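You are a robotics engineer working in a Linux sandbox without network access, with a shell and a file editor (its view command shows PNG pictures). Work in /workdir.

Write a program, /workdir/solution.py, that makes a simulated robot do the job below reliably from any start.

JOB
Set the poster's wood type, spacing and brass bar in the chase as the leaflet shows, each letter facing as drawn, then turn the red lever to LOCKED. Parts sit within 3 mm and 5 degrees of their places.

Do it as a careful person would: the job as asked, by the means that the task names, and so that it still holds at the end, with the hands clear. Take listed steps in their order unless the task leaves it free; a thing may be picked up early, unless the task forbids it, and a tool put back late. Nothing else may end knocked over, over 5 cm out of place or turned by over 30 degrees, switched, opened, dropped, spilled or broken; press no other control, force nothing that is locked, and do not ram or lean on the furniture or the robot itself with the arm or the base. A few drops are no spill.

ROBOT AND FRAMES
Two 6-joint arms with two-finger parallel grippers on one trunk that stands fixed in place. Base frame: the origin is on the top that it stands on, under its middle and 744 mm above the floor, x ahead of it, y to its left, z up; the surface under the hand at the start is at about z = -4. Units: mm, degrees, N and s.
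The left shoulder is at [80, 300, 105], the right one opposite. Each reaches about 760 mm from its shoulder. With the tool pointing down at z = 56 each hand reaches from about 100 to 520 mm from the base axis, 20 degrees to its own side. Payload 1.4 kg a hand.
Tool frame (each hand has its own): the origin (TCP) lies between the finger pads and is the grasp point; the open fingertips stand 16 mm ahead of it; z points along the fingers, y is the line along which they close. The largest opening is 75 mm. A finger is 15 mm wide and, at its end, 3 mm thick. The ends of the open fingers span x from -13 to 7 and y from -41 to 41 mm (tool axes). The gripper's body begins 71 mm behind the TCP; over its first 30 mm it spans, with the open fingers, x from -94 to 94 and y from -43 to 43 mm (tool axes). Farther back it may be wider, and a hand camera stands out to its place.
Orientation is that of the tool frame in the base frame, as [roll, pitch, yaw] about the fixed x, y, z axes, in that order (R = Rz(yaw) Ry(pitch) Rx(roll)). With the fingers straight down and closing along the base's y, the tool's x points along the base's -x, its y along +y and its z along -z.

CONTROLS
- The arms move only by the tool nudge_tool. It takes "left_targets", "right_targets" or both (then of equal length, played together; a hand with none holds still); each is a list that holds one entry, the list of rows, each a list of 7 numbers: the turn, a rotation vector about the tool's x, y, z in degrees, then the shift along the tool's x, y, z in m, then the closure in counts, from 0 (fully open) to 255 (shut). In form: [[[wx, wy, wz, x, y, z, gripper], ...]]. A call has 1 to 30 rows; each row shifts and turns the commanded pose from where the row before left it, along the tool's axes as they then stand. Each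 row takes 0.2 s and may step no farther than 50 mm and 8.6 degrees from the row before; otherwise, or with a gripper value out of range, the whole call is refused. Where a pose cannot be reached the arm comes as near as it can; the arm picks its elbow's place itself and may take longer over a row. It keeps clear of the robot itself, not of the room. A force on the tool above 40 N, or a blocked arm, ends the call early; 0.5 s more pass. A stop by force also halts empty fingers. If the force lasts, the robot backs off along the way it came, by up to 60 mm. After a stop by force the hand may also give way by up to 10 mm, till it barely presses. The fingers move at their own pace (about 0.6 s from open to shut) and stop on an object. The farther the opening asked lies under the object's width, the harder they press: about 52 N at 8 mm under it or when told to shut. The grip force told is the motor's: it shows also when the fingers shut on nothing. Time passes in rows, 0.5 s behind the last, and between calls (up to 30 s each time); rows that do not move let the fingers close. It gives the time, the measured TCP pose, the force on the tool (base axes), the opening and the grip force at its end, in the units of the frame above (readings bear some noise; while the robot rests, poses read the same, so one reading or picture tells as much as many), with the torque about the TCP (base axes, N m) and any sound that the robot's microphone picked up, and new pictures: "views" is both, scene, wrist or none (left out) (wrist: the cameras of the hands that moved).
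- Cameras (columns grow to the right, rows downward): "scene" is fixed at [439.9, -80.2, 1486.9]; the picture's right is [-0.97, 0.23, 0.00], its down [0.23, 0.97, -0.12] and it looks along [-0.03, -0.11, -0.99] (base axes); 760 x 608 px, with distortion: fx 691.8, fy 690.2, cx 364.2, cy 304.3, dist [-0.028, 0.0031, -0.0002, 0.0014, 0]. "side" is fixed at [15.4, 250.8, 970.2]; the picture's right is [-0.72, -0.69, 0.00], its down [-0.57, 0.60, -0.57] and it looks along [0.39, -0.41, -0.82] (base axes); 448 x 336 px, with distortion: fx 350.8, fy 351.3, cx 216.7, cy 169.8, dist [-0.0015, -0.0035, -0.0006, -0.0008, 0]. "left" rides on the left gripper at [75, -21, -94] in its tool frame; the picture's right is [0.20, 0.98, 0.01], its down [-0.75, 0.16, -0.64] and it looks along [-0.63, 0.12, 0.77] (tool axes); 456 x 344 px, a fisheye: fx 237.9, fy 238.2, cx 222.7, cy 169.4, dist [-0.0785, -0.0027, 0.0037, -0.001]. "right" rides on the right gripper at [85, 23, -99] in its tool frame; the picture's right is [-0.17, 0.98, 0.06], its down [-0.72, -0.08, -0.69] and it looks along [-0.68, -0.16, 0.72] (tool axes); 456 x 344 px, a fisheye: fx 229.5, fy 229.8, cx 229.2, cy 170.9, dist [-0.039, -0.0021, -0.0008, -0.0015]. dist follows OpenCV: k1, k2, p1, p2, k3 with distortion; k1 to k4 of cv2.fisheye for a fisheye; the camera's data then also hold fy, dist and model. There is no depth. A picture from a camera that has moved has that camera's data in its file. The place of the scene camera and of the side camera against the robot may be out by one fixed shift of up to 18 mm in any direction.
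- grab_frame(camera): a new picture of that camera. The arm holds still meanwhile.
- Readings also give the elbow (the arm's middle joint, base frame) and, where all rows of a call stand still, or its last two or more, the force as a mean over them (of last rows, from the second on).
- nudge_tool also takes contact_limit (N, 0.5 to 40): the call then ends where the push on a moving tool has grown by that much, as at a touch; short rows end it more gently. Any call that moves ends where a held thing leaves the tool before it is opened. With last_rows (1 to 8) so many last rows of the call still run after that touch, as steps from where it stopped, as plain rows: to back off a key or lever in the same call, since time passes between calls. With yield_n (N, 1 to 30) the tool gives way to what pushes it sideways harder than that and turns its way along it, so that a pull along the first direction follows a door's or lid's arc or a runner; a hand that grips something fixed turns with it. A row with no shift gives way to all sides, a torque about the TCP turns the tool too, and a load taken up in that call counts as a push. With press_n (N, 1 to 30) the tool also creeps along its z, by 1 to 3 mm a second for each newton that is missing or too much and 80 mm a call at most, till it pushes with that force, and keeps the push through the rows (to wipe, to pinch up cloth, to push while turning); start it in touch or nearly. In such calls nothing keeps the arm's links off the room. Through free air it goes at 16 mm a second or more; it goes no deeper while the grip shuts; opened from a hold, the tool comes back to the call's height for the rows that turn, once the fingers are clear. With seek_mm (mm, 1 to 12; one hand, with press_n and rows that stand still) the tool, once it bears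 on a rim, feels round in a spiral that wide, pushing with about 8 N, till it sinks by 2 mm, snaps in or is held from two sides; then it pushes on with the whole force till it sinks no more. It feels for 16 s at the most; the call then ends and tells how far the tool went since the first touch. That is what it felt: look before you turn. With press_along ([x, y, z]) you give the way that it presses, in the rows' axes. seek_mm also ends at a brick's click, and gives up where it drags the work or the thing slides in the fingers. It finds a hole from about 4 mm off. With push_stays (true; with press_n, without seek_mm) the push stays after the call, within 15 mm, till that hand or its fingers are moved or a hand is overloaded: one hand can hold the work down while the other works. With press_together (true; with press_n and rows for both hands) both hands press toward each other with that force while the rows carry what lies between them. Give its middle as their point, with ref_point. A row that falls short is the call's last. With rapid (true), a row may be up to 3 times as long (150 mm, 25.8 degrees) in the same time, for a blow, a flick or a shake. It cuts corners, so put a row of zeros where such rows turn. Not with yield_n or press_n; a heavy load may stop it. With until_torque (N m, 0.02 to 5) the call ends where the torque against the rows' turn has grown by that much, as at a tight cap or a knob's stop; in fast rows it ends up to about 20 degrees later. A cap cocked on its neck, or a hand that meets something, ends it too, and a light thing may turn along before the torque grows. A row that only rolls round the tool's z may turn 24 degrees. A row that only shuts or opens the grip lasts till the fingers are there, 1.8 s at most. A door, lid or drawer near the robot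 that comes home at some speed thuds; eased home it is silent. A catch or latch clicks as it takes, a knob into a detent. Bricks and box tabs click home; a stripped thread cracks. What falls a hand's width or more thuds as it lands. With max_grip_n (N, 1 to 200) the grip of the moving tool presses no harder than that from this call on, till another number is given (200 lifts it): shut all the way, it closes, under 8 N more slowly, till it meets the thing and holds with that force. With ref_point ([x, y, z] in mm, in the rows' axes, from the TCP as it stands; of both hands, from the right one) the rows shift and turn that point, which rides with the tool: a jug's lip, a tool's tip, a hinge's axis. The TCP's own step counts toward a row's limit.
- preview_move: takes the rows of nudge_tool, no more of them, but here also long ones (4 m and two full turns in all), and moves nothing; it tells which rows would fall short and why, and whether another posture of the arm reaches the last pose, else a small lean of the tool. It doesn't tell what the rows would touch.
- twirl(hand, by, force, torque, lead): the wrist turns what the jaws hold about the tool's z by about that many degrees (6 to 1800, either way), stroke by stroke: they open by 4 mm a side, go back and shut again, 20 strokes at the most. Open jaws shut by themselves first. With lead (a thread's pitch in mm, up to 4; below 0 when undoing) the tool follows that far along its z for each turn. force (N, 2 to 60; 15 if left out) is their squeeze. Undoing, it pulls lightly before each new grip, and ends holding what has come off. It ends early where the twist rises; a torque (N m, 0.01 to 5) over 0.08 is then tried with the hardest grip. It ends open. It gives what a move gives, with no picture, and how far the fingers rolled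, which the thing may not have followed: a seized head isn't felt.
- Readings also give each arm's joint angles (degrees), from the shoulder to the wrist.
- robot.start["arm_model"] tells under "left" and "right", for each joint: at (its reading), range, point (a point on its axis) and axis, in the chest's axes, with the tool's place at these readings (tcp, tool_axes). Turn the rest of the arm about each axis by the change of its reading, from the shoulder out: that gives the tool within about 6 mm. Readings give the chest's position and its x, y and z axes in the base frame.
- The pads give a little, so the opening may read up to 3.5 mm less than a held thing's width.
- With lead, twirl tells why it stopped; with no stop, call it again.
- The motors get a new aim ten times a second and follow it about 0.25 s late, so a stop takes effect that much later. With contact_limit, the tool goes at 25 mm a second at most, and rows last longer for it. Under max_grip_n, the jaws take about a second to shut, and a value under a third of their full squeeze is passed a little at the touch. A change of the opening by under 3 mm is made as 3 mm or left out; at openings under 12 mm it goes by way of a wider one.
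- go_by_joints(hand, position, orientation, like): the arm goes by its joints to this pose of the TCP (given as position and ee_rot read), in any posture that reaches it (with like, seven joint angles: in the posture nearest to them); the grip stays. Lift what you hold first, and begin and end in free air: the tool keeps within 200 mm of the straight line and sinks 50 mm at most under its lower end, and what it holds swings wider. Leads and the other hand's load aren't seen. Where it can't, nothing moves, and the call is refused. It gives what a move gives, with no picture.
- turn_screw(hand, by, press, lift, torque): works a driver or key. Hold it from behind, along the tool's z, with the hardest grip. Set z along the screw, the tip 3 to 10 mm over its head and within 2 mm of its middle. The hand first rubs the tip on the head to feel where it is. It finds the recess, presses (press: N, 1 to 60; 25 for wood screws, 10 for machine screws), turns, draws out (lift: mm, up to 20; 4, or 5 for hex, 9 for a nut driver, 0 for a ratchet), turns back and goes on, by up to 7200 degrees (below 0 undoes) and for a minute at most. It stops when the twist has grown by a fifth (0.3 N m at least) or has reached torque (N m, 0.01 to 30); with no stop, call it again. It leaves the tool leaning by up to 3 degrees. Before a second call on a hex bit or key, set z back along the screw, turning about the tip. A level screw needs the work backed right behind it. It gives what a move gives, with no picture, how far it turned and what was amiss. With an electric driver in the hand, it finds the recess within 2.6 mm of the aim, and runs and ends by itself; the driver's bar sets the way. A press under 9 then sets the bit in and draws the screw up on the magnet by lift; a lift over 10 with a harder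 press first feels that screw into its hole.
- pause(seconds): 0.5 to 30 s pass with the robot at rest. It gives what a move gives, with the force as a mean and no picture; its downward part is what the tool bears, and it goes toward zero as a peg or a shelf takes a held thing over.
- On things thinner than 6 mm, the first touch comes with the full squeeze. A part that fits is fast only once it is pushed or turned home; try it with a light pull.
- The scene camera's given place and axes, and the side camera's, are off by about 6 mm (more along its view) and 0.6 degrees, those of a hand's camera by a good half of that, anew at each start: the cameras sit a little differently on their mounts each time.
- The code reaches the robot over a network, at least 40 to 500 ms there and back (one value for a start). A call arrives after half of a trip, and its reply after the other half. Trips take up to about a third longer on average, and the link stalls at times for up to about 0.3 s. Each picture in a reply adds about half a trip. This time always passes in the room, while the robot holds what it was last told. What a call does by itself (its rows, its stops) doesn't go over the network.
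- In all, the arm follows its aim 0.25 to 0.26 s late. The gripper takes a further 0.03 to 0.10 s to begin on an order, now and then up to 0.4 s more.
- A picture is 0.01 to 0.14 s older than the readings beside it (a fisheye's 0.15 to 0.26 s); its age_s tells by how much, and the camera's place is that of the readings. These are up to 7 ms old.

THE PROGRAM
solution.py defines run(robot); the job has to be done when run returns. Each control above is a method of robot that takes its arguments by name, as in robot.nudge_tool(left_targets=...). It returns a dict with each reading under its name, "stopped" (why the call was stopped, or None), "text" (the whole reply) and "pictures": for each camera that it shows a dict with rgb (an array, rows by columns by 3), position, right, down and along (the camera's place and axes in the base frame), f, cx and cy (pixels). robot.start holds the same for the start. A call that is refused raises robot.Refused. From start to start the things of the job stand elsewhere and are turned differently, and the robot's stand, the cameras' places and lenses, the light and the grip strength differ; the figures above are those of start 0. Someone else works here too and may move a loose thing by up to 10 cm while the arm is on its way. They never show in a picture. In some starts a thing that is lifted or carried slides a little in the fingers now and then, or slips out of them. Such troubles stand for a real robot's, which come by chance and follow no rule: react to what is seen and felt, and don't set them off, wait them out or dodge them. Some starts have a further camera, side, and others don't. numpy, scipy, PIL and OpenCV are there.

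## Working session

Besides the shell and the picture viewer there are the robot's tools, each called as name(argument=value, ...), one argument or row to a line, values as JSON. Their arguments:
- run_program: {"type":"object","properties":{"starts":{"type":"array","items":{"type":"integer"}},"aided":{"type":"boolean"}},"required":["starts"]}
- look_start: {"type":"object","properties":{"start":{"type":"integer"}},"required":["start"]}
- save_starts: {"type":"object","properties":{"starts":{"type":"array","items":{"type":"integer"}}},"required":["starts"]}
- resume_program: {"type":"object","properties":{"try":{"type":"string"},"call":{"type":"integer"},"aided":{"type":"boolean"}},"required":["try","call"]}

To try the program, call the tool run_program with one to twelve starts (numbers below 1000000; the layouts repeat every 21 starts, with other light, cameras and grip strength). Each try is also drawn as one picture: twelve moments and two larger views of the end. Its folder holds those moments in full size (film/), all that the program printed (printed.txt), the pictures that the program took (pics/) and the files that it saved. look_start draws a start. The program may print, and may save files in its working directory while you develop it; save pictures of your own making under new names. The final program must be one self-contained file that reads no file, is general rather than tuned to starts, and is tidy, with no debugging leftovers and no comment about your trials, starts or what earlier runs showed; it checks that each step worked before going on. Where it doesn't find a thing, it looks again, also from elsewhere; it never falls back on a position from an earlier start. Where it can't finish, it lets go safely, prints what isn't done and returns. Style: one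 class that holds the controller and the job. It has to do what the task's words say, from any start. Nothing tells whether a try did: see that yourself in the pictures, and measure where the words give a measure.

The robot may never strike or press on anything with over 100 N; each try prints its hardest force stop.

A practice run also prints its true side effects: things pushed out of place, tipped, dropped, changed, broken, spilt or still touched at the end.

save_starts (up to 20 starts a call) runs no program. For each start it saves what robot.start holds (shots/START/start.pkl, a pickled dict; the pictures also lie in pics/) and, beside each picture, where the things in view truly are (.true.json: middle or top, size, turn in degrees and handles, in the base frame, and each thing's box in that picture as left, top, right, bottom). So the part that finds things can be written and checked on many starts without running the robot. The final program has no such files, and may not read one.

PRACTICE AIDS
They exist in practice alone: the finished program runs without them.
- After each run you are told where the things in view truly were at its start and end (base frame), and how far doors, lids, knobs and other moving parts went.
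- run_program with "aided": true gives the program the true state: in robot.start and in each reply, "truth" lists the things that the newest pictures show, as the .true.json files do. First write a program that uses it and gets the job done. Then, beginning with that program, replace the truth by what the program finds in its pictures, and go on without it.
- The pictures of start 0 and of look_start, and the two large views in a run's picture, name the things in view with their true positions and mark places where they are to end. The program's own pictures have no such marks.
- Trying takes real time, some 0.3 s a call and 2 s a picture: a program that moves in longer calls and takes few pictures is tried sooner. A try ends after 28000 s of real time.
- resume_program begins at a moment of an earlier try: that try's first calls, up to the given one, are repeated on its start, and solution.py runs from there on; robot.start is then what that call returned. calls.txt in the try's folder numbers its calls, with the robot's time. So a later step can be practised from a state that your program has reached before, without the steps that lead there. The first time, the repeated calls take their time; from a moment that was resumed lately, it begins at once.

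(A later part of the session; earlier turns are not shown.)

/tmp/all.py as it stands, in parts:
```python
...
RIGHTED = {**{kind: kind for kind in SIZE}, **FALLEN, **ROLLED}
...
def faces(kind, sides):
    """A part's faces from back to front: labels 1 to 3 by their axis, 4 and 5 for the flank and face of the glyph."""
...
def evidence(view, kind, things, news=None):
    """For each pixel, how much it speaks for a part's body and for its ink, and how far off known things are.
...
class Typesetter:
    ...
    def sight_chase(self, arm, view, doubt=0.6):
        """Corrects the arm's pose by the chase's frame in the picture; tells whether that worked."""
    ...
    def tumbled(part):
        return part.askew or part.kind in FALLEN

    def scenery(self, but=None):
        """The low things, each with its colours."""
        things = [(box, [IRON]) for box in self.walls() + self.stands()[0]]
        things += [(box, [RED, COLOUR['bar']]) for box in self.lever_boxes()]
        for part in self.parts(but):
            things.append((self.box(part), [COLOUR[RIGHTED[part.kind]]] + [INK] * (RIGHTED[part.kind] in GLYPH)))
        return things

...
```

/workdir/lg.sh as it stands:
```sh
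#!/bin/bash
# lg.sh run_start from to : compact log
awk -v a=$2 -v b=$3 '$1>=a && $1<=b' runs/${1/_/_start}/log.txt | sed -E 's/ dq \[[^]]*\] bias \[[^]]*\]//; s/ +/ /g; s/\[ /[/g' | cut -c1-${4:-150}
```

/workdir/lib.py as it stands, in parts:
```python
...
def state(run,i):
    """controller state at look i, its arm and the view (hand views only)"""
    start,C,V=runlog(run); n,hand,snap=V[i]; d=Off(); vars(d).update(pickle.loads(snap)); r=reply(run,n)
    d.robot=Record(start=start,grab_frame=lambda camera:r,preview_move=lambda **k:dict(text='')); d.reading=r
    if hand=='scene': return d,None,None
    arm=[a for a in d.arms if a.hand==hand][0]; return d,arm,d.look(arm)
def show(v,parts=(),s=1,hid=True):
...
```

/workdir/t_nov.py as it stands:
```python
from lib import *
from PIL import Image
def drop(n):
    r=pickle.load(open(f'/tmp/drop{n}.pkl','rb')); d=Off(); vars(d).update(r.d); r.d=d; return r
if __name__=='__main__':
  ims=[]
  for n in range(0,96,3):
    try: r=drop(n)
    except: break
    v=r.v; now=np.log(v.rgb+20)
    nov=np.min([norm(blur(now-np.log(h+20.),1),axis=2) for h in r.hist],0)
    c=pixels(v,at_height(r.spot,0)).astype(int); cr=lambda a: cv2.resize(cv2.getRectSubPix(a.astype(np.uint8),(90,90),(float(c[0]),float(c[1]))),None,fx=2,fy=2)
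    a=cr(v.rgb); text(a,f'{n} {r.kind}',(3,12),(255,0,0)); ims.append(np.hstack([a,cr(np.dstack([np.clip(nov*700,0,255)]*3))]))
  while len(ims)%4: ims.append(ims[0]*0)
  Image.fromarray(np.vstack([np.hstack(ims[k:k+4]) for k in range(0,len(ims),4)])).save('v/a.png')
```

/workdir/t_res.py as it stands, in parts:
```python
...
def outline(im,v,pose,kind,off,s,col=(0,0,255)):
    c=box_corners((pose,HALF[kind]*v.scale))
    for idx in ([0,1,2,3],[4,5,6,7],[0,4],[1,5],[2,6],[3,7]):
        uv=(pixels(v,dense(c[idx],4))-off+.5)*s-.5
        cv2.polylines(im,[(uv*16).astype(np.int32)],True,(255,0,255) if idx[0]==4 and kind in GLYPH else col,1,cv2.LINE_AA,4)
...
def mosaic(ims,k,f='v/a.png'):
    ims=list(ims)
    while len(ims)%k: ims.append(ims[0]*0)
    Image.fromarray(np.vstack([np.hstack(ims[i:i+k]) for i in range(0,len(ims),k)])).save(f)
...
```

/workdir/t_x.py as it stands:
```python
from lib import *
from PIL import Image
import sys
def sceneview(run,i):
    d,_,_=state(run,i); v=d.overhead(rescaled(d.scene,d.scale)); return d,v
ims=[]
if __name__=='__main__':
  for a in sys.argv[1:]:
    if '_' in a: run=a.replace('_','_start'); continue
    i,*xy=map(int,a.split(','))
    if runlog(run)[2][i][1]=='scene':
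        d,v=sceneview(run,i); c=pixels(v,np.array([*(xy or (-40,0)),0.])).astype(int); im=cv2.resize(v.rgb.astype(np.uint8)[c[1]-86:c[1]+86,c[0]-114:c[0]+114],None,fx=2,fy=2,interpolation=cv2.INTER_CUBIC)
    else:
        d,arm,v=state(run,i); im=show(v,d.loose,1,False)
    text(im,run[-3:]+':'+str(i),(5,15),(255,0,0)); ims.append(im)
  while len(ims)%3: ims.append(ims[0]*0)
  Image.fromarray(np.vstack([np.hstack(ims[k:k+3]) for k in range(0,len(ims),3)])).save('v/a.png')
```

run_program(
  starts=[305,308,119,307,310,312,316,303],
)

```text
start 305: the program ran to its end; ended at 2099 s after 1253 calls; force stops 0; side effects: none; picture: runs/040_start305/film.png
truly, at the start (base frame, mm): poster letter p middle [490.0, -31.0, 9.0], turned 9.0 degrees; poster letter r middle [135.0, -70.0, 9.0], turned -79.0 degrees; poster letter i middle [281.0, 319.0, 9.0], turned -166.0 degrees; poster letter n middle [305.0, -423.0, 9.0], turned -41.0 degrees; poster letter t middle [447.0, -276.0, 9.0], turned 57.0 degrees; narrow spacing block middle [219.0, 335.0, 4.0], turned -150.0 degrees; reglet strip middle [469.0, 218.0, 4.0], turned -90.0 degrees; poster letter f middle [295.0, 93.0, 9.0], turned 44.0 degrees; poster letter a middle [370.0, 222.0, 9.0], turned -14.0 degrees; poster letter i middle [137.0, 262.0, 9.0], turned -151.0 degrees; poster letter r middle [409.0, 271.0, 9.0], turned 87.0 degrees; wide spacing block middle [184.0, 134.0, 4.0], turned -126.0 degrees; reglet strip middle [139.0, -568.0, 4.0], turned -12.0 degrees; poster letter m middle [192.0, -331.0, 9.0], turned 153.0 degrees; poster letter a middle [380.0, -231.0, 9.0], turned -27.0 degrees; poster letter y middle [271.0, -249.0, 9.0], turned -29.0 degrees
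truly, at the end (base frame, mm): poster letter p middle [408.0, -147.0, 14.0], turned -95.0 degrees; poster letter r middle [411.0, -118.0, 14.0], turned -95.0 degrees; poster letter i middle [413.0, -94.0, 14.0], turned -95.0 degrees; poster letter n middle [415.0, -70.0, 14.0], turned 85.0 degrees; poster letter t middle [418.0, -38.0, 14.0], turned -95.0 degrees; narrow spacing block middle [421.0, -14.0, 10.0], turned 85.0 degrees; reglet strip middle [386.0, -80.0, 10.0], turned 85.0 degrees; poster letter f middle [352.0, -143.0, 14.0], turned -95.0 degrees; poster letter a middle [300.0, -89.0, 14.0], turned -95.0 degrees; poster letter i middle [357.0, -88.0, 14.0], turned 85.0 degrees; poster letter r middle [359.0, -65.0, 14.0], turned -95.0 degrees; wide spacing block middle [363.0, -25.0, 10.0], turned 85.0 degrees; reglet strip middle [330.0, -76.0, 10.0], turned -95.0 degrees; poster letter m middle [297.0, -129.0, 14.0], turned -95.0 degrees; poster letter a middle [355.0, -113.0, 14.0], turned -95.0 degrees; poster letter y middle [303.0, -55.0, 14.0], turned -95.0 degrees

start 308: the program ran to its end; ended at 2436 s after 1708 calls; force stops 0; side effects: none; picture: runs/040_start308/film.png
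truly, at the start (base frame, mm): poster letter p middle [300.0, -453.0, 11.0], turned 38.0 degrees; poster letter r middle [205.0, 267.0, 11.0], turned 1.0 degrees; poster letter i middle [489.0, 141.0, 11.0], turned 109.0 degrees; poster letter n middle [86.0, -43.0, 11.0], turned -173.0 degrees; poster letter t middle [137.0, 36.0, 11.0], turned -128.0 degrees; narrow spacing block middle [403.0, -290.0, 7.0], turned 89.0 degrees; reglet strip middle [165.0, -295.0, 7.0], turned 64.0 degrees; poster letter f middle [303.0, 57.0, 11.0], turned -33.0 degrees; poster letter a middle [212.0, -500.0, 11.0], turned 74.0 degrees; poster letter i middle [120.0, -411.0, 11.0], turned -109.0 degrees; poster letter r middle [78.0, 49.0, 11.0], turned 167.0 degrees; wide spacing block middle [268.0, 165.0, 7.0], turned 95.0 degrees; reglet strip middle [461.0, -272.0, 7.0], turned -104.0 degrees; poster letter m middle [275.0, -272.0, 11.0], turned -92.0 degrees; poster letter a middle [311.0, 322.0, 11.0], turned -172.0 degrees; poster letter y middle [433.0, -492.0, 11.0], turned -135.0 degrees
truly, at the end (base frame, mm): poster letter p middle [413.0, -166.0, 17.0], turned -96.0 degrees; poster letter r middle [362.0, -80.0, 17.0], turned -96.0 degrees; poster letter i middle [418.0, -111.0, 17.0], turned 84.0 degrees; poster letter n middle [420.0, -86.0, 17.0], turned 84.0 degrees; poster letter t middle [424.0, -52.0, 17.0], turned -96.0 degrees; narrow spacing block middle [426.0, -27.0, 12.0], turned 84.0 degrees; reglet strip middle [331.0, -91.0, 12.0], turned 84.0 degrees; poster letter f middle [354.0, -162.0, 17.0], turned -96.0 degrees; poster letter a middle [300.0, -106.0, 17.0], turned -96.0 degrees; poster letter i middle [360.0, -104.0, 17.0], turned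 84.0 degrees; poster letter r middle [416.0, -135.0, 17.0], turned -96.0 degrees; wide spacing block middle [366.0, -39.0, 12.0], turned 84.0 degrees; reglet strip middle [390.0, -97.0, 12.0], turned -96.0 degrees; poster letter m middle [296.0, -147.0, 17.0], turned -96.0 degrees; poster letter a middle [357.0, -131.0, 17.0], turned -96.0 degrees; poster letter y middle [304.0, -70.0, 17.0], turned -96.0 degrees

start 119: the program ran to its end; ended at 2803 s after 1978 calls; force stops 0; side effects: none; picture: runs/040_start119/film.png
truly, at the start (base frame, mm): poster letter p middle [300.0, -453.0, 11.0], turned 38.0 degrees; poster letter r middle [205.0, 267.0, 11.0], turned 1.0 degrees; poster letter i middle [489.0, 141.0, 11.0], turned 109.0 degrees; poster letter n middle [86.0, -43.0, 11.0], turned -173.0 degrees; poster letter t middle [137.0, 36.0, 11.0], turned -128.0 degrees; narrow spacing block middle [403.0, -290.0, 7.0], turned 89.0 degrees; reglet strip middle [165.0, -295.0, 7.0], turned 64.0 degrees; poster letter f middle [303.0, 57.0, 11.0], turned -33.0 degrees; poster letter a middle [212.0, -500.0, 11.0], turned 74.0 degrees; poster letter i middle [120.0, -411.0, 11.0], turned -109.0 degrees; poster letter r middle [78.0, 49.0, 11.0], turned 167.0 degrees; wide spacing block middle [268.0, 165.0, 7.0], turned 95.0 degrees; reglet strip middle [461.0, -272.0, 7.0], turned -104.0 degrees; poster letter m middle [275.0, -272.0, 11.0], turned -92.0 degrees; poster letter a middle [311.0, 322.0, 11.0], turned -172.0 degrees; poster letter y middle [433.0, -492.0, 11.0], turned -135.0 degrees
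truly, at the end (base frame, mm): poster letter p middle [413.0, -166.0, 17.0], turned -96.0 degrees; poster letter r middle [416.0, -135.0, 17.0], turned -96.0 degrees; poster letter i middle [418.0, -111.0, 17.0], turned -96.0 degrees; poster letter n middle [421.0, -85.0, 17.0], turned -96.0 degrees; poster letter t middle [424.0, -52.0, 17.0], turned -96.0 degrees; narrow spacing block middle [426.0, -27.0, 12.0], turned 84.0 degrees; reglet strip middle [331.0, -91.0, 12.0], turned 84.0 degrees; poster letter f middle [354.0, -162.0, 17.0], turned -96.0 degrees; poster letter a middle [300.0, -106.0, 17.0], turned -96.0 degrees; poster letter i middle [360.0, -104.0, 17.0], turned 84.0 degrees; poster letter r middle [362.0, -80.0, 17.0], turned -96.0 degrees; wide spacing block middle [366.0, -39.0, 12.0], turned 84.0 degrees; reglet strip middle [390.0, -97.0, 12.0], turned -96.0 degrees; poster letter m middle [296.0, -147.0, 17.0], turned -96.0 degrees; poster letter a middle [357.0, -131.0, 17.0], turned -96.0 degrees; poster letter y middle [304.0, -70.0, 17.0], turned -96.0 degrees

start 307: the program ran to its end; ended at 1869 s after 1463 calls; force stops 0; side effects: none; picture: runs/040_start307/film.png
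truly, at the start (base frame, mm): poster letter p middle [75.0, 158.0, 6.0], turned -150.0 degrees; poster letter r middle [115.0, 75.0, 6.0], turned 57.0 degrees; poster letter i middle [220.0, -140.0, 6.0], turned 14.0 degrees; poster letter n middle [347.0, -358.0, 6.0], turned -66.0 degrees; poster letter t middle [369.0, 167.0, 6.0], turned 104.0 degrees; narrow spacing block middle [60.0, -151.0, 2.0], turned 116.0 degrees; reglet strip middle [418.0, 258.0, 2.0], turned -87.0 degrees; poster letter f middle [324.0, 306.0, 6.0], turned 175.0 degrees; poster letter a middle [477.0, 162.0, 6.0], turned 88.0 degrees; poster letter i middle [376.0, 234.0, 6.0], turned -156.0 degrees; poster letter r middle [414.0, -270.0, 6.0], turned 171.0 degrees; wide spacing block middle [193.0, 181.0, 2.0], turned -16.0 degrees; reglet strip middle [371.0, -152.0, 2.0], turned -98.0 degrees; poster letter m middle [302.0, -111.0, 6.0], turned -136.0 degrees; poster letter a middle [149.0, -38.0, 6.0], turned 12.0 degrees; poster letter y middle [376.0, 419.0, 6.0], turned -50.0 degrees
truly, at the end (base frame, mm): poster letter p middle [419.0, -28.0, 11.0], turned -88.0 degrees; poster letter r middle [418.0, 1.0, 11.0], turned -88.0 degrees; poster letter i middle [417.0, 23.0, 11.0], turned -88.0 degrees; poster letter n middle [416.0, 47.0, 11.0], turned 92.0 degrees; poster letter t middle [415.0, 78.0, 11.0], turned -88.0 degrees; narrow spacing block middle [414.0, 101.0, 7.0], turned -88.0 degrees; reglet strip middle [334.0, 31.0, 7.0], turned 92.0 degrees; poster letter f middle [364.0, -32.0, 11.0], turned -88.0 degrees; poster letter a middle [308.0, 13.0, 11.0], turned -88.0 degrees; poster letter i middle [362.0, 23.0, 11.0], turned 92.0 degrees; poster letter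 r middle [361.0, 45.0, 11.0], turned -88.0 degrees; wide spacing block middle [360.0, 84.0, 7.0], turned -88.0 degrees; reglet strip middle [389.0, 33.0, 7.0], turned -88.0 degrees; poster letter m middle [309.0, -25.0, 11.0], turned -88.0 degrees; poster letter a middle [363.0, -2.0, 11.0], turned -88.0 degrees; poster letter y middle [307.0, 46.0, 11.0], turned -88.0 degrees

start 310: the program ran to its end; ended at 3248 s after 3899 calls; force stops 0; side effects: none; picture: runs/040_start310/film.png
truly, at the start (base frame, mm): poster letter p middle [388.0, -132.0, 7.0], turned 174.0 degrees; poster letter r middle [250.0, 49.0, 7.0], turned -14.0 degrees; poster letter i middle [100.0, 546.0, 7.0], turned 158.0 degrees; poster letter n middle [444.0, 474.0, 7.0], turned -148.0 degrees; poster letter t middle [128.0, 228.0, 7.0], turned -116.0 degrees; narrow spacing block middle [356.0, 410.0, 2.0], turned 53.0 degrees; reglet strip middle [168.0, 431.0, 2.0], turned -36.0 degrees; poster letter f middle [338.0, 610.0, 7.0], turned 154.0 degrees; poster letter a middle [126.0, 36.0, 7.0], turned -73.0 degrees; poster letter i middle [237.0, 514.0, 7.0], turned -176.0 degrees; poster letter r middle [171.0, -176.0, 7.0], turned -118.0 degrees; wide spacing block middle [323.0, 58.0, 2.0], turned 127.0 degrees; reglet strip middle [345.0, -190.0, 2.0], turned 107.0 degrees; poster letter m middle [105.0, 153.0, 7.0], turned 165.0 degrees; poster letter a middle [354.0, -70.0, 7.0], turned -156.0 degrees; poster letter y middle [307.0, 536.0, 7.0], turned 42.0 degrees
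truly, at the end (base frame, mm): poster letter p middle [414.0, 170.0, 12.0], turned -89.0 degrees; poster letter r middle [413.0, 200.0, 12.0], turned -89.0 degrees; poster letter i middle [342.0, 223.0, 12.0], turned -89.0 degrees; poster letter n middle [412.0, 250.0, 12.0], turned 91.0 degrees; poster letter t middle [412.0, 283.0, 12.0], turned -89.0 degrees; narrow spacing block middle [412.0, 307.0, 8.0], turned -89.0 degrees; reglet strip middle [383.0, 235.0, 8.0], turned -89.0 degrees; poster letter f middle [341.0, 166.0, 12.0], turned -89.0 degrees; poster letter a middle [341.0, 197.0, 12.0], turned -89.0 degrees; poster letter i middle [413.0, 224.0, 12.0], turned 91.0 degrees; poster letter r middle [339.0, 247.0, 12.0], turned -89.0 degrees; wide spacing block middle [328.0, 294.0, 17.0], turned -157.0 degrees; reglet strip middle [345.0, -190.0, 2.0], turned 108.0 degrees; poster letter m middle [313.0, 62.0, 7.0], turned 31.0 degrees; poster letter a middle [354.0, -70.0, 7.0], turned -156.0 degrees; poster letter y middle [307.0, 536.0, 7.0], turned 42.0 degrees
Stopped: the wide cannot be taken. Not set: F, A, I, R, wide, reglet, 9, narrow, Y, A, M, bar. The lever is not locked.

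start 312: the program ran to its end; ended at 2156 s after 1323 calls; force stops 0; side effects: none; picture: runs/040_start312/film.png
truly, at the start (base frame, mm): poster letter p middle [203.0, -135.0, 4.0], turned -23.0 degrees; poster letter r middle [69.0, 99.0, 4.0], turned -26.0 degrees; poster letter i middle [171.0, 336.0, 4.0], turned 39.0 degrees; poster letter n middle [330.0, 326.0, 4.0], turned -70.0 degrees; poster letter t middle [230.0, -55.0, 4.0], turned 64.0 degrees; narrow spacing block middle [362.0, 230.0, 0.0], turned 132.0 degrees; reglet strip middle [420.0, 366.0, 0.0], turned 92.0 degrees; poster letter f middle [368.0, 487.0, 4.0], turned -43.0 degrees; poster letter a middle [311.0, 249.0, 4.0], turned 107.0 degrees; poster letter i middle [80.0, -70.0, 4.0], turned 84.0 degrees; poster letter r middle [337.0, -98.0, 4.0], turned 106.0 degrees; wide spacing block middle [261.0, -229.0, 0.0], turned 38.0 degrees; reglet strip middle [226.0, -381.0, 0.0], turned -178.0 degrees; poster letter m middle [237.0, 351.0, 4.0], turned 88.0 degrees; poster letter a middle [195.0, -206.0, 4.0], turned -23.0 degrees; poster letter y middle [127.0, 149.0, 4.0], turned -74.0 degrees
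truly, at the end (base frame, mm): poster letter p middle [387.0, 31.0, 9.0], turned -93.0 degrees; poster letter r middle [388.0, 59.0, 9.0], turned -93.0 degrees; poster letter i middle [390.0, 80.0, 9.0], turned -93.0 degrees; poster letter n middle [391.0, 104.0, 9.0], turned 87.0 degrees; poster letter t middle [392.0, 133.0, 9.0], turned -93.0 degrees; narrow spacing block middle [394.0, 156.0, 5.0], turned -93.0 degrees; reglet strip middle [310.0, 95.0, 5.0], turned 87.0 degrees; poster letter f middle [334.0, 31.0, 9.0], turned -93.0 degrees; poster letter a middle [335.0, 60.0, 9.0], turned -93.0 degrees; poster letter i middle [336.0, 84.0, 9.0], turned 87.0 degrees; poster letter r middle [338.0, 106.0, 9.0], turned -93.0 degrees; wide spacing block middle [340.0, 144.0, 5.0], turned 87.0 degrees; reglet strip middle [363.0, 91.0, 5.0], turned -93.0 degrees; poster letter m middle [281.0, 42.0, 9.0], turned -93.0 degrees; poster letter a middle [283.0, 80.0, 9.0], turned -93.0 degrees; poster letter y middle [284.0, 113.0, 9.0], turned -93.0 degrees

start 316: the program ran to its end; ended at 2442 s after 1822 calls; force stops 0; side effects: none; picture: runs/040_start316/film.png
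truly, at the start (base frame, mm): poster letter p middle [390.0, -94.0, 2.0], turned -100.0 degrees; poster letter r middle [336.0, 200.0, 2.0], turned -78.0 degrees; poster letter i middle [455.0, -106.0, 2.0], turned -17.0 degrees; poster letter n middle [426.0, -559.0, 2.0], turned -166.0 degrees; poster letter t middle [226.0, 179.0, 2.0], turned 156.0 degrees; narrow spacing block middle [37.0, -127.0, -2.0], turned 74.0 degrees; reglet strip middle [337.0, 129.0, -2.0], turned 18.0 degrees; poster letter f middle [294.0, -486.0, 2.0], turned -144.0 degrees; poster letter a middle [192.0, 63.0, 2.0], turned 22.0 degrees; poster letter i middle [122.0, -379.0, 2.0], turned -128.0 degrees; poster letter r middle [323.0, -416.0, 2.0], turned -86.0 degrees; wide spacing block middle [221.0, -669.0, -2.0], turned 135.0 degrees; reglet strip middle [246.0, -589.0, -2.0], turned -4.0 degrees; poster letter m middle [412.0, -441.0, 2.0], turned -65.0 degrees; poster letter a middle [420.0, -379.0, 2.0], turned -87.0 degrees; poster letter y middle [332.0, -43.0, 2.0], turned -29.0 degrees
truly, at the end (base frame, mm): poster letter p middle [384.0, -286.0, 7.0], turned -89.0 degrees; poster letter r middle [329.0, -213.0, 7.0], turned -89.0 degrees; poster letter i middle [384.0, -236.0, 7.0], turned 91.0 degrees; poster letter n middle [383.0, -212.0, 7.0], turned 91.0 degrees; poster letter t middle [383.0, -182.0, 7.0], turned -89.0 degrees; narrow spacing block middle [383.0, -158.0, 3.0], turned -89.0 degrees; reglet strip middle [356.0, -226.0, 3.0], turned -89.0 degrees; poster letter f middle [330.0, -289.0, 7.0], turned -89.0 degrees; poster letter a middle [275.0, -243.0, 7.0], turned -89.0 degrees; poster letter i middle [329.0, -235.0, 7.0], turned 91.0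 degrees; poster letter r middle [384.0, -258.0, 7.0], turned -89.0 degrees; wide spacing block middle [329.0, -174.0, 3.0], turned -89.0 degrees; reglet strip middle [302.0, -226.0, 3.0], turned -89.0 degrees; poster letter m middle [276.0, -280.0, 7.0], turned -89.0 degrees; poster letter a middle [330.0, -260.0, 7.0], turned -89.0 degrees; poster letter y middle [275.0, -210.0, 7.0], turned -89.0 degrees

start 303: the program ran to its end; ended at 2110 s after 1139 calls; force stops 0; side effects: none; picture: runs/040_start303/film.png
truly, at the start (base frame, mm): poster letter p middle [413.0, -517.0, 6.0], turned 54.0 degrees; poster letter r middle [365.0, -64.0, 6.0], turned 36.0 degrees; poster letter i middle [210.0, 51.0, 6.0], turned -179.0 degrees; poster letter n middle [260.0, -447.0, 6.0], turned 122.0 degrees; poster letter t middle [415.0, -602.0, 6.0], turned 113.0 degrees; narrow spacing block middle [471.0, -353.0, 2.0], turned 0.0 degrees; reglet strip middle [345.0, 60.0, 2.0], turned -37.0 degrees; poster letter f middle [353.0, -376.0, 6.0], turned -1.0 degrees; poster letter a middle [332.0, 173.0, 6.0], turned -4.0 degrees; poster letter i middle [158.0, -271.0, 6.0], turned -71.0 degrees; poster letter r middle [247.0, -50.0, 6.0], turned 105.0 degrees; wide spacing block middle [339.0, -493.0, 2.0], turned -81.0 degrees; reglet strip middle [309.0, -683.0, 2.0], turned -84.0 degrees; poster letter m middle [179.0, -607.0, 6.0], turned -42.0 degrees; poster letter a middle [115.0, 22.0, 6.0], turned 99.0 degrees; poster letter y middle [85.0, -555.0, 6.0], turned 136.0 degrees
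truly, at the end (base frame, mm): poster letter p middle [442.0, -283.0, 11.0], turned -85.0 degrees; poster letter r middle [440.0, -254.0, 11.0], turned -85.0 degrees; poster letter i middle [381.0, -234.0, 11.0], turned 95.0 degrees; poster letter n middle [435.0, -205.0, 11.0], turned 95.0 degrees; poster letter t middle [433.0, -173.0, 11.0], turned -85.0 degrees; narrow spacing block middle [431.0, -150.0, 7.0], turned -85.0 degrees; reglet strip middle [408.0, -222.0, 7.0], turned 95.0 degrees; poster letter f middle [386.0, -290.0, 11.0], turned -85.0 degrees; poster letter a middle [325.0, -246.0, 11.0], turned -85.0 degrees; poster letter i middle [438.0, -231.0, 11.0], turned 95.0 degrees; poster letter r middle [379.0, -211.0, 11.0], turned -85.0 degrees; wide spacing block middle [375.0, -171.0, 7.0], turned 95.0 degrees; reglet strip middle [352.0, -227.0, 7.0], turned 95.0 degrees; poster letter m middle [329.0, -285.0, 11.0], turned -85.0 degrees; poster letter a middle [383.0, -260.0, 11.0], turned -85.0 degrees; poster letter y middle [322.0, -211.0, 11.0], turned -85.0 degrees
```

```bash
cd /workdir && export OMP_NUM_THREADS=1; ./lg.sh 040_310 696 1260 150 | grep -v "edges\|refit\| mv " | head -70
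```

```text
700 DROP wide 13.1 60.9
700 TROUBLE rigged slip
706 look 75 scene
706 TRACE wide 4
706 resting wide ('wide', '(15.9 58.6 15.7 y22.2 t16.6)', '-0.1')
709 look 76 left
709 resting wide None
709 take_in 7 gone new
709 take_in 7 gone bar(100.1 -206.9 2.1 y81.5 t0.0) reglet(25.1 -420.5 2.1 y106.6 t0.0) Y(-0.6 301.0 6.5 y40.9 t0.0) A(34.7 -302.1 6.5 y-156.2 t0.0) 9
714 look 77 scene
714 TRACE wide 4
714 resting wide ('wide', '(-221.0 523.9 2.1 y-91.4 t0.1)', '-0.1')
718 look 78 left
718 resting wide None
718 take_in 7 gone new
718 take_in 7 gone bar(100.2 -206.7 2.1 y81.5 t0.0) rolled reglet(25.1 -420.5 0.9 y106.5 t0.0) Y(-0.6 300.9 6.5 y40.8 t0.0) A(36.1 -302.3 6.5 y-156.7 
723 look 79 scene
723 TRACE wide 4
723 resting wide None
723 take_in 7 gone bar(100.3 -206.6 2.1 y81.6 t0.0) rolled reglet(25.1 -420.5 0.9 y106.5 t0.0) Y(-0.6 301.0 6.5 y40.7 t0.0) A(36.1 -302.3 6.5 y-156.9 
728 look 80 right
728 take_in 7 gone new
728 INSPECT narrow (-58.0 -369.0 2.1 y157.5 t0.0) fix [3.79 4.46 0.57]
734 look 81 scene
734 TRACE wide 0
734 resting wide ('wide', '(-278.6 -439.0 9.8 y88.7 t4.3)', '-0.0')
752 PLAN wide (-278.6 -439.0 9.8 y88.7 t4.3) None 3.5s t 1205.2
752 PLAN rolled reglet (25.1 -420.4 0.9 y106.6 t0.0) ('right', 0, 0, 0, '0.0', array([0.5 , 0. , 14.94]), '(-75.0 -200.0 0.9 y-0.0 t0.0)') 0.6s t 1205
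756 look 82 right
756 take_in 8 gone new
756 INSPECT rolled reglet (25.1 -420.4 0.9 y107.0 t0.0) fix [1.1 4.38 5.46]
764 TROUBLE the rolled reglet lies on another side
778 PLAN wide (-278.6 -439.0 9.8 y88.7 t4.3) None 8.7s t 1247.1
791 SHOVE wide (-278.6 -439.0 9.8 y88.7 t4.3) None 16.1s
859 DRAG wide (-278.6 -439.0 9.8 y88.7 t4.3) None 27.3s
868 TROUBLE a place cannot be looked at
877 PLAN wide (-278.6 -439.0 9.8 y88.7 t4.3) None 3.6s t 1297.8
890 SHOVE wide (-278.6 -439.0 9.8 y88.7 t4.3) None 16.5s
961 DRAG wide (-278.6 -439.0 9.8 y88.7 t4.3) None 28.4s
970 TROUBLE a place cannot be looked at
979 PLAN wide (-278.6 -439.0 9.8 y88.7 t4.3) None 3.6s t 1351.9
1048 DRAG wide (-278.6 -439.0 9.8 y88.7 t4.3) None 27.7s
1058 SHOVE wide (-278.6 -439.0 9.8 y88.7 t4.3) None 16.0s
1058 TROUBLE the wide cannot be taken
1063 look 83 scene
1063 TRACE wide 4
1063 resting wide None
1063 take_in 7 gone bar(100.2 -206.8 2.1 y81.6 t0.0) Y(-0.6 300.9 6.5 y40.9 t0.0) A(36.1 -302.3 6.5 y-156.6 t0.0) 9(-49.4 -291.7 6.5 y116.4 t0.0) M(-2
1068 look 84 scene
1068 TRACE wide 4
1068 resting wide ('wide', '(-238.9 286.4 2.2 y-89.2 t0.3)', '0.0')
1073 look 85 left
1073 resting wide None
1073 take_in 7 gone new
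1073 take_in 7 gone bar(100.3 -206.6 2.1 y81.6 t0.0) Y(-0.6 301.0 6.5 y40.8 t0.0) A(36.2 -302.4 6.5 y-156.5 t0.0) 9(-51.7 -292.6 6.5 y117.4 t0.0) M(-2
1078 look 86 scene
1078 TRACE wide 4
1078 resting wide None
1078 take_in 7 gone bar(100.2 -207.0 2.1 y81.5 t0.0) Y(-0.5 301.0 6.5 y40.5 t0.0) A(36.1 -302.4 6.5 y-156.3 t0.0) 9(-51.6 -292.6 6.5 y117.5 t0.0) M(-2
1083 look 87 scene
1083 TRACE wide 0
1083 resting wide ('wide', '(-231.8 -17.9 8.1 y-91.4 t0.0)', '0.0')
1088 look 88 left
1088 resting wide ('wide', '(-239.1 -16.6 13.3 y-90.3 t11.0)', '0.4')
1088 NOTE wide (-231.8 -17.9 12.9 y-90.3 t11.0) askew
1088 INSPECT wide (-231.8 -17.9 12.9 y-90.3 t11.0) fix [7.3 -1.26 -0.4 ]
1097 PLAN wide (-231.8 -17.9 12.9 y-90.3 t11.0) None 7.1s t 1477.2
1154 SHOVE wide (-231.8 -17.9 12.9 y-90.3 t11.0) None 20.6s
1215 DRAG wide (-231.8 -17.9 12.9 y-90.3 t11.0) None 25.1s
1215 ROOM wide
```

```bash
cd /workdir && export OMP_NUM_THREADS=1; cat > t_ev.py <<'E'
from t_res import *
from t_x import *
ims=[]
for a in sys.argv[1:]:
    if '_' in a: run=a.replace('_','_start'); continue
    d,arm,v=state(run,int(a)); part=[p for p in d.loose if d.tumbled(p)][-1]; d.sight_chase(arm,v); kind=RIGHTED[part.kind]
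    c=evidence(v,kind,d.scenery(part)); im=show(v,(),1); outline(im,v,part.pose,part.kind,0,1)
    ims+=[im,np.dstack([np.clip(128+127*c.faces[...,0],0,255)]*3).astype(np.uint8),np.dstack([np.clip(255*norm(c.edges[...,:2],axis=2),0,255)]*3).astype(np.uint8)]
mosaic(ims,3)
E
python3 t_ev.py 040_310 76 88
```

```text
(no output)
```

View /workdir/v/a.png

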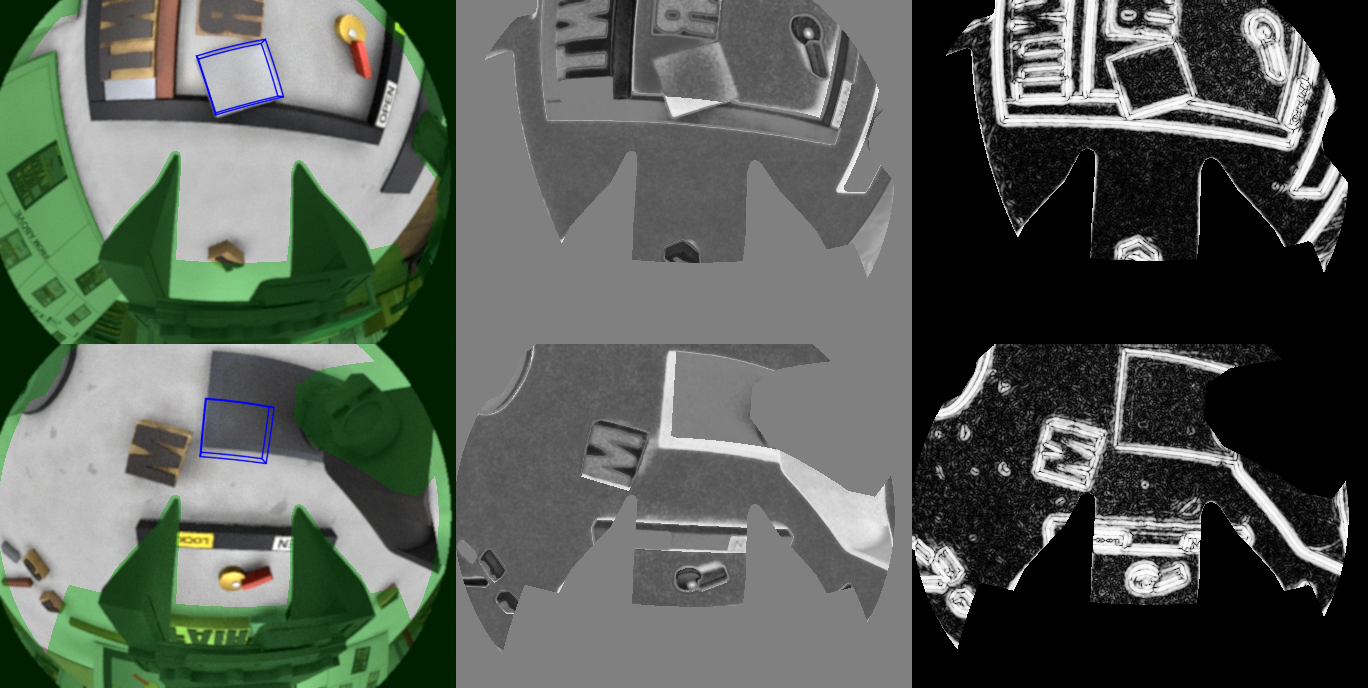

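```bash
cd /workdir && export OMP_NUM_THREADS=1; ./lg.sh 040_307 870 950 160 | grep -v "edges\|refit\|look\|take_in" | head -48; ./lg.sh 040_119 593 680 170 | grep -v "edges\|refit\| mv \|look\|gone new" | sed -E 's/\([^()]* t0.0\)//g' | head -30;  ./lg.sh 040_316 640 800 170 | grep -v "edges\|refit\| mv \|look\|gone new" | sed -E 's/\([^()]* t0.0\)//g' | head -20
```

```text
870 mv l 3 T (27.5 -64.2 25.2 y-90.3 t0.2) [0.21 0.99 0.81] e60 w 50.3 [0.2, -0.2, 0.4] 
871 mv l 6 (27.8 -63.9 66.4 y-90.2 t0.4) [0.72 0.59 0.78] e50 w 50.3 [-2.2, 3.4, -1.3] 
872 mv l 2 T (27.7 -63.7 66.1 y-90.2 t0.2) [-0.09 0.2 -0.24] e49 w 75.0 [-2.7, 3.8, -1.2] 
873 mv l 3 T (28.2 -64.4 65.8 y-90.3 t0.5) [0.77 -1.2 0.48] e49 w 58.0 [0.0, 0.0, 0.4] 
874 PLAN A (-175.2 -62.1 6.1 y11.1 t0.0) ('left', 0, 0, 0, '0.0', array([0.5 , 0. , 14.98]), False) 1.8s t 984.8
876 mv l 20 (-174.7 -63.0 64.6 y10.9 t0.1) [-0.2 -0.99 1.59] e97 w 58.0 [1.7, -2.7, 1.3] 
877 mv l 2 T (-175.1 -63.2 64.5 y10.9 t0.1) [-0.48 -0.18 -0.11] e97 w 58.0 [2.3, -2.1, -0.7] 
877 INSPECT A (-175.2 -62.1 6.1 y10.8 t0.0) fix [2.18 2.67 0.58]
878 mv l 4 (-175.3 -62.1 38.4 y10.8 t0.1) [-0.57 -0.07 -0.66] e101 w 58.0 [2.0, -0.2, 0.8] 
879 mv l 3 (-175.2 -61.1 20.8 y10.8 t0.1) [0.4 1.12 -0.26] e104 w 58.0 [0.3, -0.4, 1.4] 
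880 mv l 3 T (-175.0 -60.4 19.5 y10.9 t0.2) [-0.16 0.6 -1.31] e104 w 41.3 [0.1, -0.9, 1.4] 
882 mv l 6 (-175.6 -59.4 66.7 y10.8 t0.2) [-0.92 0.95 -0.27] e97 w 41.3 [-1.0, 0.4, -2.0] 
884 mv l 19 (-5.5 43.7 68.4 y-90.3 t0.3) [-1.66 -0.83 1.55] e92 w 41.3 [-0.2, -0.6, 1.4] 
885 mv l 2 T (-5.5 43.9 68.4 y-90.2 t0.2) [-0.09 0.1 -0.07] e92 w 41.3 [-1.1, -0.5, 1.4] 
885 LOAD A [0. 0. 0. 0. 0. 0.] w -0.5
886 mv l 11 (27.9 -29.3 57.5 y-90.1 t0.4) [-0.75 -1.18 -1.41] e66 w 41.3 [-1.7, 5.0, -2.8] 
887 mv l 4 (27.3 -30.1 29.1 y-90.2 t0.1) [0.04 -0.76 1.16] e72 w 41.3 [0.4, -0.2, 0.2] 
888 mv l 3 T (24.7 -37.4 28.9 y-90.3 t0.8) [1.29 8.65 -0.62] e70 w 41.3 [-2.3, 5.9, -0.5] 
889 mv l 5 T (25.4 -36.8 24.9 y-90.3 t0.5) [0.47 4.28 4.19] e71 w 41.3 [1.2, -0.2, 2.5] 
889 DOWN A [1.68 -1.95 0.02] [-0.29 -0.34 -0.26]
890 mv l 1 T (25.6 -36.4 25.5 y-90.3 t0.4) [0.5 0.58 0.61] e71 w 41.3 [1.1, -1.4, 0.7] 
891 mv l 3 T (25.3 -36.4 25.5 y-90.3 t0.5) [0.3 0.78 0.52] e71 w 50.3 [-0.3, 0.2, -0.1] 
892 mv l 6 (26.1 -36.1 63.2 y-90.3 t0.3) [1.63 0.98 -2.5 ] e63 w 50.3 [-2.8, 2.2, -2.0] 
893 mv l 2 T (26.5 -36.0 64.3 y-90.3 t0.2) [-0.2 -0.46 1.07] e63 w 75.0 [-0.5, 0.7, -1.3] 
893 PLAN I (58.4 201.0 6.1 y22.4 t0.0) ('left', 0, 0, 0, '0.0', array([0.5 , 0. , 14.98]), False) 0.2s t 1014.7
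895 mv l 15 (58.3 201.0 63.6 y21.7 t0.6) [-0.41 0.43 0.57] e99 w 58.0 [3.8, -0.3, 0.2] 
896 mv l 2 T (58.2 201.1 63.5 y21.7 t0.5) [-0.09 0.09 -0.08] e99 w 58.0 [2.3, -0.8, 1.0] 
896 INSPECT I (58.4 201.0 6.1 y22.3 t0.0) fix [-0.61 -1.13 -1.03]
897 mv l 3 (58.5 199.9 38.8 y22.1 t0.2) [-0.4 -1.26 -0.23] e102 w 58.0 [0.7, -0.9, 1.0] 
898 mv l 3 (59.0 201.2 21.4 y22.2 t0.2) [0.12 -0.01 0.32] e105 w 58.0 [0.9, -0.6, 0.9] 
899 mv l 3 T (58.7 201.3 20.4 y22.3 t0.1) [-0.38 -0.36 -0.92] e105 w 41.2 [0.8, 0.3, 1.8] 
901 mv l 6 (59.0 200.7 68.7 y22.5 t0.1) [0.03 -1.59 0.83] e97 w 41.2 [-0.3, -0.4, -0.8] 
903 mv l 14 (2.0 -108.3 67.5 y-43.2 t3.3) [8.15 -11.92 0.44] e34 w 41.1 [-3.9, 6.6, -2.3] 
904 TROUBLE a pose is out of the left arm's reach
905 mv l 1 T (18.6 -133.9 65.5 y-43.8 t9.0) [10.27 -15.34 0.61] e24 w 41.1 [1.5, -0.6, 0.2] left hand out of reach, approached as far as the arm can: row 1 (row
905 TROUBLE in recover the left arm fell short
906 mv l 1 T (18.5 -133.8 65.4 y-43.8 t8.9) [-0. 0.1 -0.17] e23 w 41.1 [0.1, 1.6, -0.4] 
908 mv l 16 (-10.9 189.1 85.0 y-0.6 t5.0) [-10.76 15.3 22.58] e106 w 41.1 [-0.2, -0.4, 0.9] 
909 mv l 2 T (-10.9 189.4 85.0 y-0.6 t5.1) [-0.09 0.21 0.01] e106 w 41.1 [2.8, -1.4, 0.9] 
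909 LOAD I [0. 0. 0. 0. 0. 0.] w -0.7
910 mv l 8 (-15.3 191.7 49.0 y-0.4 t5.3) [-15.7 16.8 20.52] e113 w 41.1 [0.9, -0.7, 1.2] 
911 mv l 4 (-14.0 190.5 48.5 y-0.3 t4.8) [-14.4 15.54 20.01] e113 w 41.1 [-0.3, 0.0, 0.3] 
912 mv l 4 (-12.1 189.6 47.0 y-0.3 t4.4) [-12.64 14.29 18.52] e113 w 41.1 [-0.1, 0.0, 1.3] 
913 mv l 4 (-12.0 188.9 44.9 y-0.2 t4.3) [-12.39 13.99 16.48] e113 w 41.1 [-1.0, 0.0, 0.2] 
914 mv l 4 (-10.6 188.8 43.9 y-0.2 t4.1) [-11. 13.9 15.41] e113 w 41.1 [0.4, -0.5, 1.4] 
914 TROUBLE in recover something is in the left hand's way
915 mv l 1 T (-23.9 199.1 53.7 y-0.7 t8.5) [-13.16 10.44 9.83] e112 w 41.1 [-0.2, -0.1, -1.9] 
916 mv l 4 (-33.4 208.8 89.4 y-1.2 t12.0) [-9.5 9.67 18.78] e107 w 41.1 [0.2, -0.1, -1.6] 
593 DROP I 43.1 -55.2
593 TROUBLE rigged slip
599 TRACE I 4
599 resting I ('I', '(13.8 -52.3 13.0 y141.8 t6.2)', '-0.2')
602 resting I ('I', '', '-1.1')
602 NOTE I  
602 INSPECT I  fix [0.04 0.45 2.91]
602 take_in 15 gone bar reglet P Y A(-67.2 -416.2 6.5 
607 TRACE I 4
607 resting I ('I', '(-1.9 -49.6 32.2 y146.8 t11.8)', '0.1')
610 resting I None
610 take_in 15 gone bar reglet P Y F(-31.6 142.9 6.5 y
615 TRACE I 4
615 resting I None
615 take_in 15 gone A bar reglet P Y(151.4 -387.7 6.5 y-
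618 INSPECT P  fix [-1.84 2.76 1.3 ]
621 INSPECT Y  fix [-2.51 1.87 0.1 ]
625 INSPECT A  fix [-1.46 4.21 1.21]
630 INSPECT F  fix [0.22 -0.61 1.94]
633 INSPECT 9  fix [-3.04 1.81 2.45]
636 INSPECT M  fix [-0.21 -0.18 3.06]
642 INSPECT A  fix [-2.19 -4.78 -0.02]
645 INSPECT R  fix [-0.78 -4.46 1.52]
649 INSPECT R  fix [0.52 -0.48 1.89]
654 TRACE I 0
654 resting I ('I', '(-271.4 -129.6 11.6 y-81.5 t18.8)', '-0.1')
659 resting I None
665 TRACE I 0
665 resting I ('I', '(-69.0 389.2 31.7 y25.6 t1.9)', '-0.1')
668 resting I None
738 PLAN A on its left  ('right', 2, 0, 36, '6.8', array([-1.12, 0. , 7.77]), '(0.0 -175.0 11.5 y30.0 t68.0)') 62.9s t 948.5
741 resting A ('A on its left', '(-66.7 -40.0 16.1 y116.2 t0.3)', '-0.9')
741 NOTE A on its left  
741 INSPECT A on its left  fix [-0.06 0.43 0.88]
751 LOAD A on its left [0. 0. 0. 0. 0. 0.] w -0.4
753 DOWN A on its left [-2.42 -0.87 -3.54] [0.22 -1.04 0.28]
756 NOTE A (0.0 -175.0 11.5 y-150.0 t22.0) askew
759 resting A ('A', '(2.4 -166.7 5.1 y30.6 t1.7)', '-1.5')
759 NOTE A  
759 INSPECT A  fix [0.28 3.49 1.46]
762 PLAN A  ('right', 0, 0, 0, '0.0', array([0.5 , 0. , 14.98]), False) 0.3s t 990.7
765 INSPECT A  fix [-0.7 1.99 0.93]
773 LOAD A [0. 0. 0. 0. 0. 0.] w -0.8
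777 DOWN A [-1.45 -0.95 -1.12] [0.01 0.49 -0.19]
786 take_in 9 gone bar reglet Y 9 A(-94.6 288.4 6.0 y2
791 take_in 9 gone bar reglet Y 9 A(-94.6 288.4 6.0 y2
796 take_in 9 gone bar reglet Y 9 A(-94.6 288.4 6.0 y2
```

```bash
cd /workdir && awk '$1>=902 && $1<=906' runs/040_start307/log.txt | sed -E 's/ +/ /g' | cut -c1-420; echo; awk '$1>=581 && $1<=585' runs/040_start307/log.txt | sed -E 's/ +/ /g' | cut -c1-380; echo;  awk '($1>=800 && $1<=804)||($1>=1433 && $1<=1437)' runs/040_start119/log.txt | sed -E 's/ +/ /g' | cut -c1-380; grep -c "fell short" runs/03[06]*/log.txt | grep -v ":0"
```

```text
903 mv l 14 (2.0 -108.3 67.5 y-43.2 t3.3) [ 8.15 -11.92 0.44] dq [-0.15 0.45 -1.43 -2.39 -0.22 0.43] bias [] e34 w 41.1 [-3.9, 6.6, -2.3] 
904 TROUBLE a pose is out of the left arm's reach
905 mv l 1 T (18.6 -133.9 65.5 y-43.8 t9.0) [ 10.27 -15.34 0.61] dq [ 0.05 2.81 -5.83 -0.76 0.15 -0.12] bias [] e24 w 41.1 [1.5, -0.6, 0.2] left hand out of reach, approached as far as the arm can: row 1 (row 1: joint 4 at its end (1 is at the shoulder); short by 13.0 mm and 2.0 degrees)
905 TROUBLE in recover the left arm fell short
906 mv l 1 T (18.5 -133.8 65.4 y-43.8 t8.9) [-0. 0.1 -0.17] dq [-0.02 0.33 -0.61 0.38 -0.03 -0.01] bias [] e23 w 41.1 [0.1, 1.6, -0.4] 

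581 mv l 1 (-247.1 128.7 40.9 y-150.3 t10.4) [-0.3 -3.32 0.83] dq [-0.04 0.08 -0.23 -0.53 0.02 -0.01] bias [] e143 w 57.9 [0.5, -2.7, 1.8] 
582 mv l 1 (-247.3 128.9 41.6 y-150.5 t10.7) [-0.49 -3.09 1.5 ] dq [-0.02 -0.49 -0.1 -0.49 -0.05 -0.11] bias [] e143 w 57.9 [1.5, -2.6, 0.6] 
583 mv l 3 (-247.7 124.3 32.6 y-150.5 t11.4) [-0.57 -7.77 10.49] dq [-0.18 -1.1 -1.86 0.83 0.01 -0.16] bias [] e144 w 57.9 [0.1, -0.8, 5.8] left hand out of reach, approached as far as the arm can: row 3 (row 3: the arm would meet the robot's body; short by 7.0 mm and 0.0 degrees)
583 TROUBLE the left arm fell short
584 mv l 1 T (-247.7 124.4 32.6 y-150.5 t11.4) [ 0. 0.1 -0. ] dq [ 0. -0.03 0.01 0.01 0. 0. ] bias [] e145 w 57.9 [0.2, -0.2, 5.8] 
585 mv l 4 (-246.0 132.7 53.6 y-150.7 t9.7) [ 1.83 8.35 -6.23] dq [-0.04 0.6 1.1 0.69 0.14 -0.19] bias [] e140 w 57.9 [-0.6, -0.5, -2.5] 

800 mv r 31 (-252.2 96.2 62.4 y-9.6 t9.9) [-0.73 -3.84 -1.33] dq [ 0.09 -0.48 0.87 -0.14 0.15 -0.33] bias [] e105 w 61.0 [0.6, 1.7, 1.3] head pan, tilt: [-9.9, 60.6]
801 mv r 2 T (-252.5 96.0 62.3 y-9.5 t9.9) [-0.38 -0.14 -0.19] dq [ 0.06 0.09 -0.06 0.08 -0. -0.06] bias [] e105 w 61.0 [-0.6, 0.4, 1.1] head pan, tilt: [-9.9, 60.6]
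801 look 69 right
801 refit R [-0. 0.36 -6.17] [ 1.09 -3.41 -0.43] mis 0.03 hue 0.12 shown 1.00 ok
801 take_in 15 gone new
801 INSPECT R (-254.9 100.3 6.5 y169.8 t0.0) fix [0.06 0.36 6.17]
802 mv r 4 (-253.0 95.4 62.3 y-9.6 t9.9) [-0.27 -4.56 22.56] dq [-0.08 -2.05 -2.84 5.29 0.15 -0.69] bias [] e106 w 61.0 [-0.1, -0.4, 0.3] right hand out of reach, approached as far as the arm can: row 2 (row 2: the arm would meet the robot's body; short by 7.0 mm and 0.0 degrees) head pan, tilt: [-9.9, 60.6]
802 TROUBLE the right arm fell short
803 mv r 1 T (-253.0 95.4 62.3 y-9.6 t9.9) [0. 0. 0.] dq [0. 0. 0. 0. 0. 0.] bias [] e106 w 61.0 [0.7, 0.1, 0.5] head pan, tilt: [-9.9, 60.6]
1433 mv r 1 (-251.7 99.2 45.4 y-10.3 t9.7) [ 1. -0.71 5.6 ] dq [-0.08 -0.45 -0.86 1.42 0.27 -0.16] bias [] e108 w 61.0 [0.6, 0.3, 0.8] right hand out of reach, approached as far as the arm can: row 1 (row 1: the arm would meet the robot's body; short by 11.0 mm and 1.0 degrees) head pan, tilt: [-9.9, 60.6]
1434 mv r 1 (-251.7 99.2 45.4 y-10.3 t9.7) [ 1. -0.71 5.6 ] dq [-0.08 -0.45 -0.86 1.42 0.27 -0.16] bias [] e108 w 61.0 [0.9, 0.2, 0.7] right hand out of reach, approached as far as the arm can: row 1 (row 1: the arm would meet the robot's body; short by 11.0 mm and 1.0 degrees) head pan, tilt: [-9.9, 60.6]
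1435 mv r 3 (-251.7 99.2 45.4 y-10.3 t9.7) [ 1. -0.71 23.6 ] dq [-0.13 -1.93 -3.33 5.39 0.27 -0.21] bias [] e108 w 61.0 [0.2, -0.9, 1.7] right hand out of reach, approached as far as the arm can: row 1 (row 1: the arm would meet the robot's body; short by 14.0 mm and 1.0 degrees) head pan, tilt: [-9.9, 60.6]
1435 TROUBLE the right arm fell short
1436 mv r 1 T (-251.7 99.2 45.4 y-10.3 t9.7) [0. 0. 0.] dq [0. 0. 0. 0. 0. 0.] bias [] e108 w 61.0 [1.2, -0.3, 1.1] head pan, tilt: [-9.9, 60.6]
1437 mv r 2 (-252.0 97.8 51.8 y-10.3 t9.8) [-0.15 -1.44 -5.99] dq [-0.01 0.72 0.52 -0.46 -0.03 0.04] bias [] e106 w 61.0 [0.1, -0.4, -0.5] head pan, tilt: [-9.9, 60.6]
runs/030_start307/log.txt:1
```

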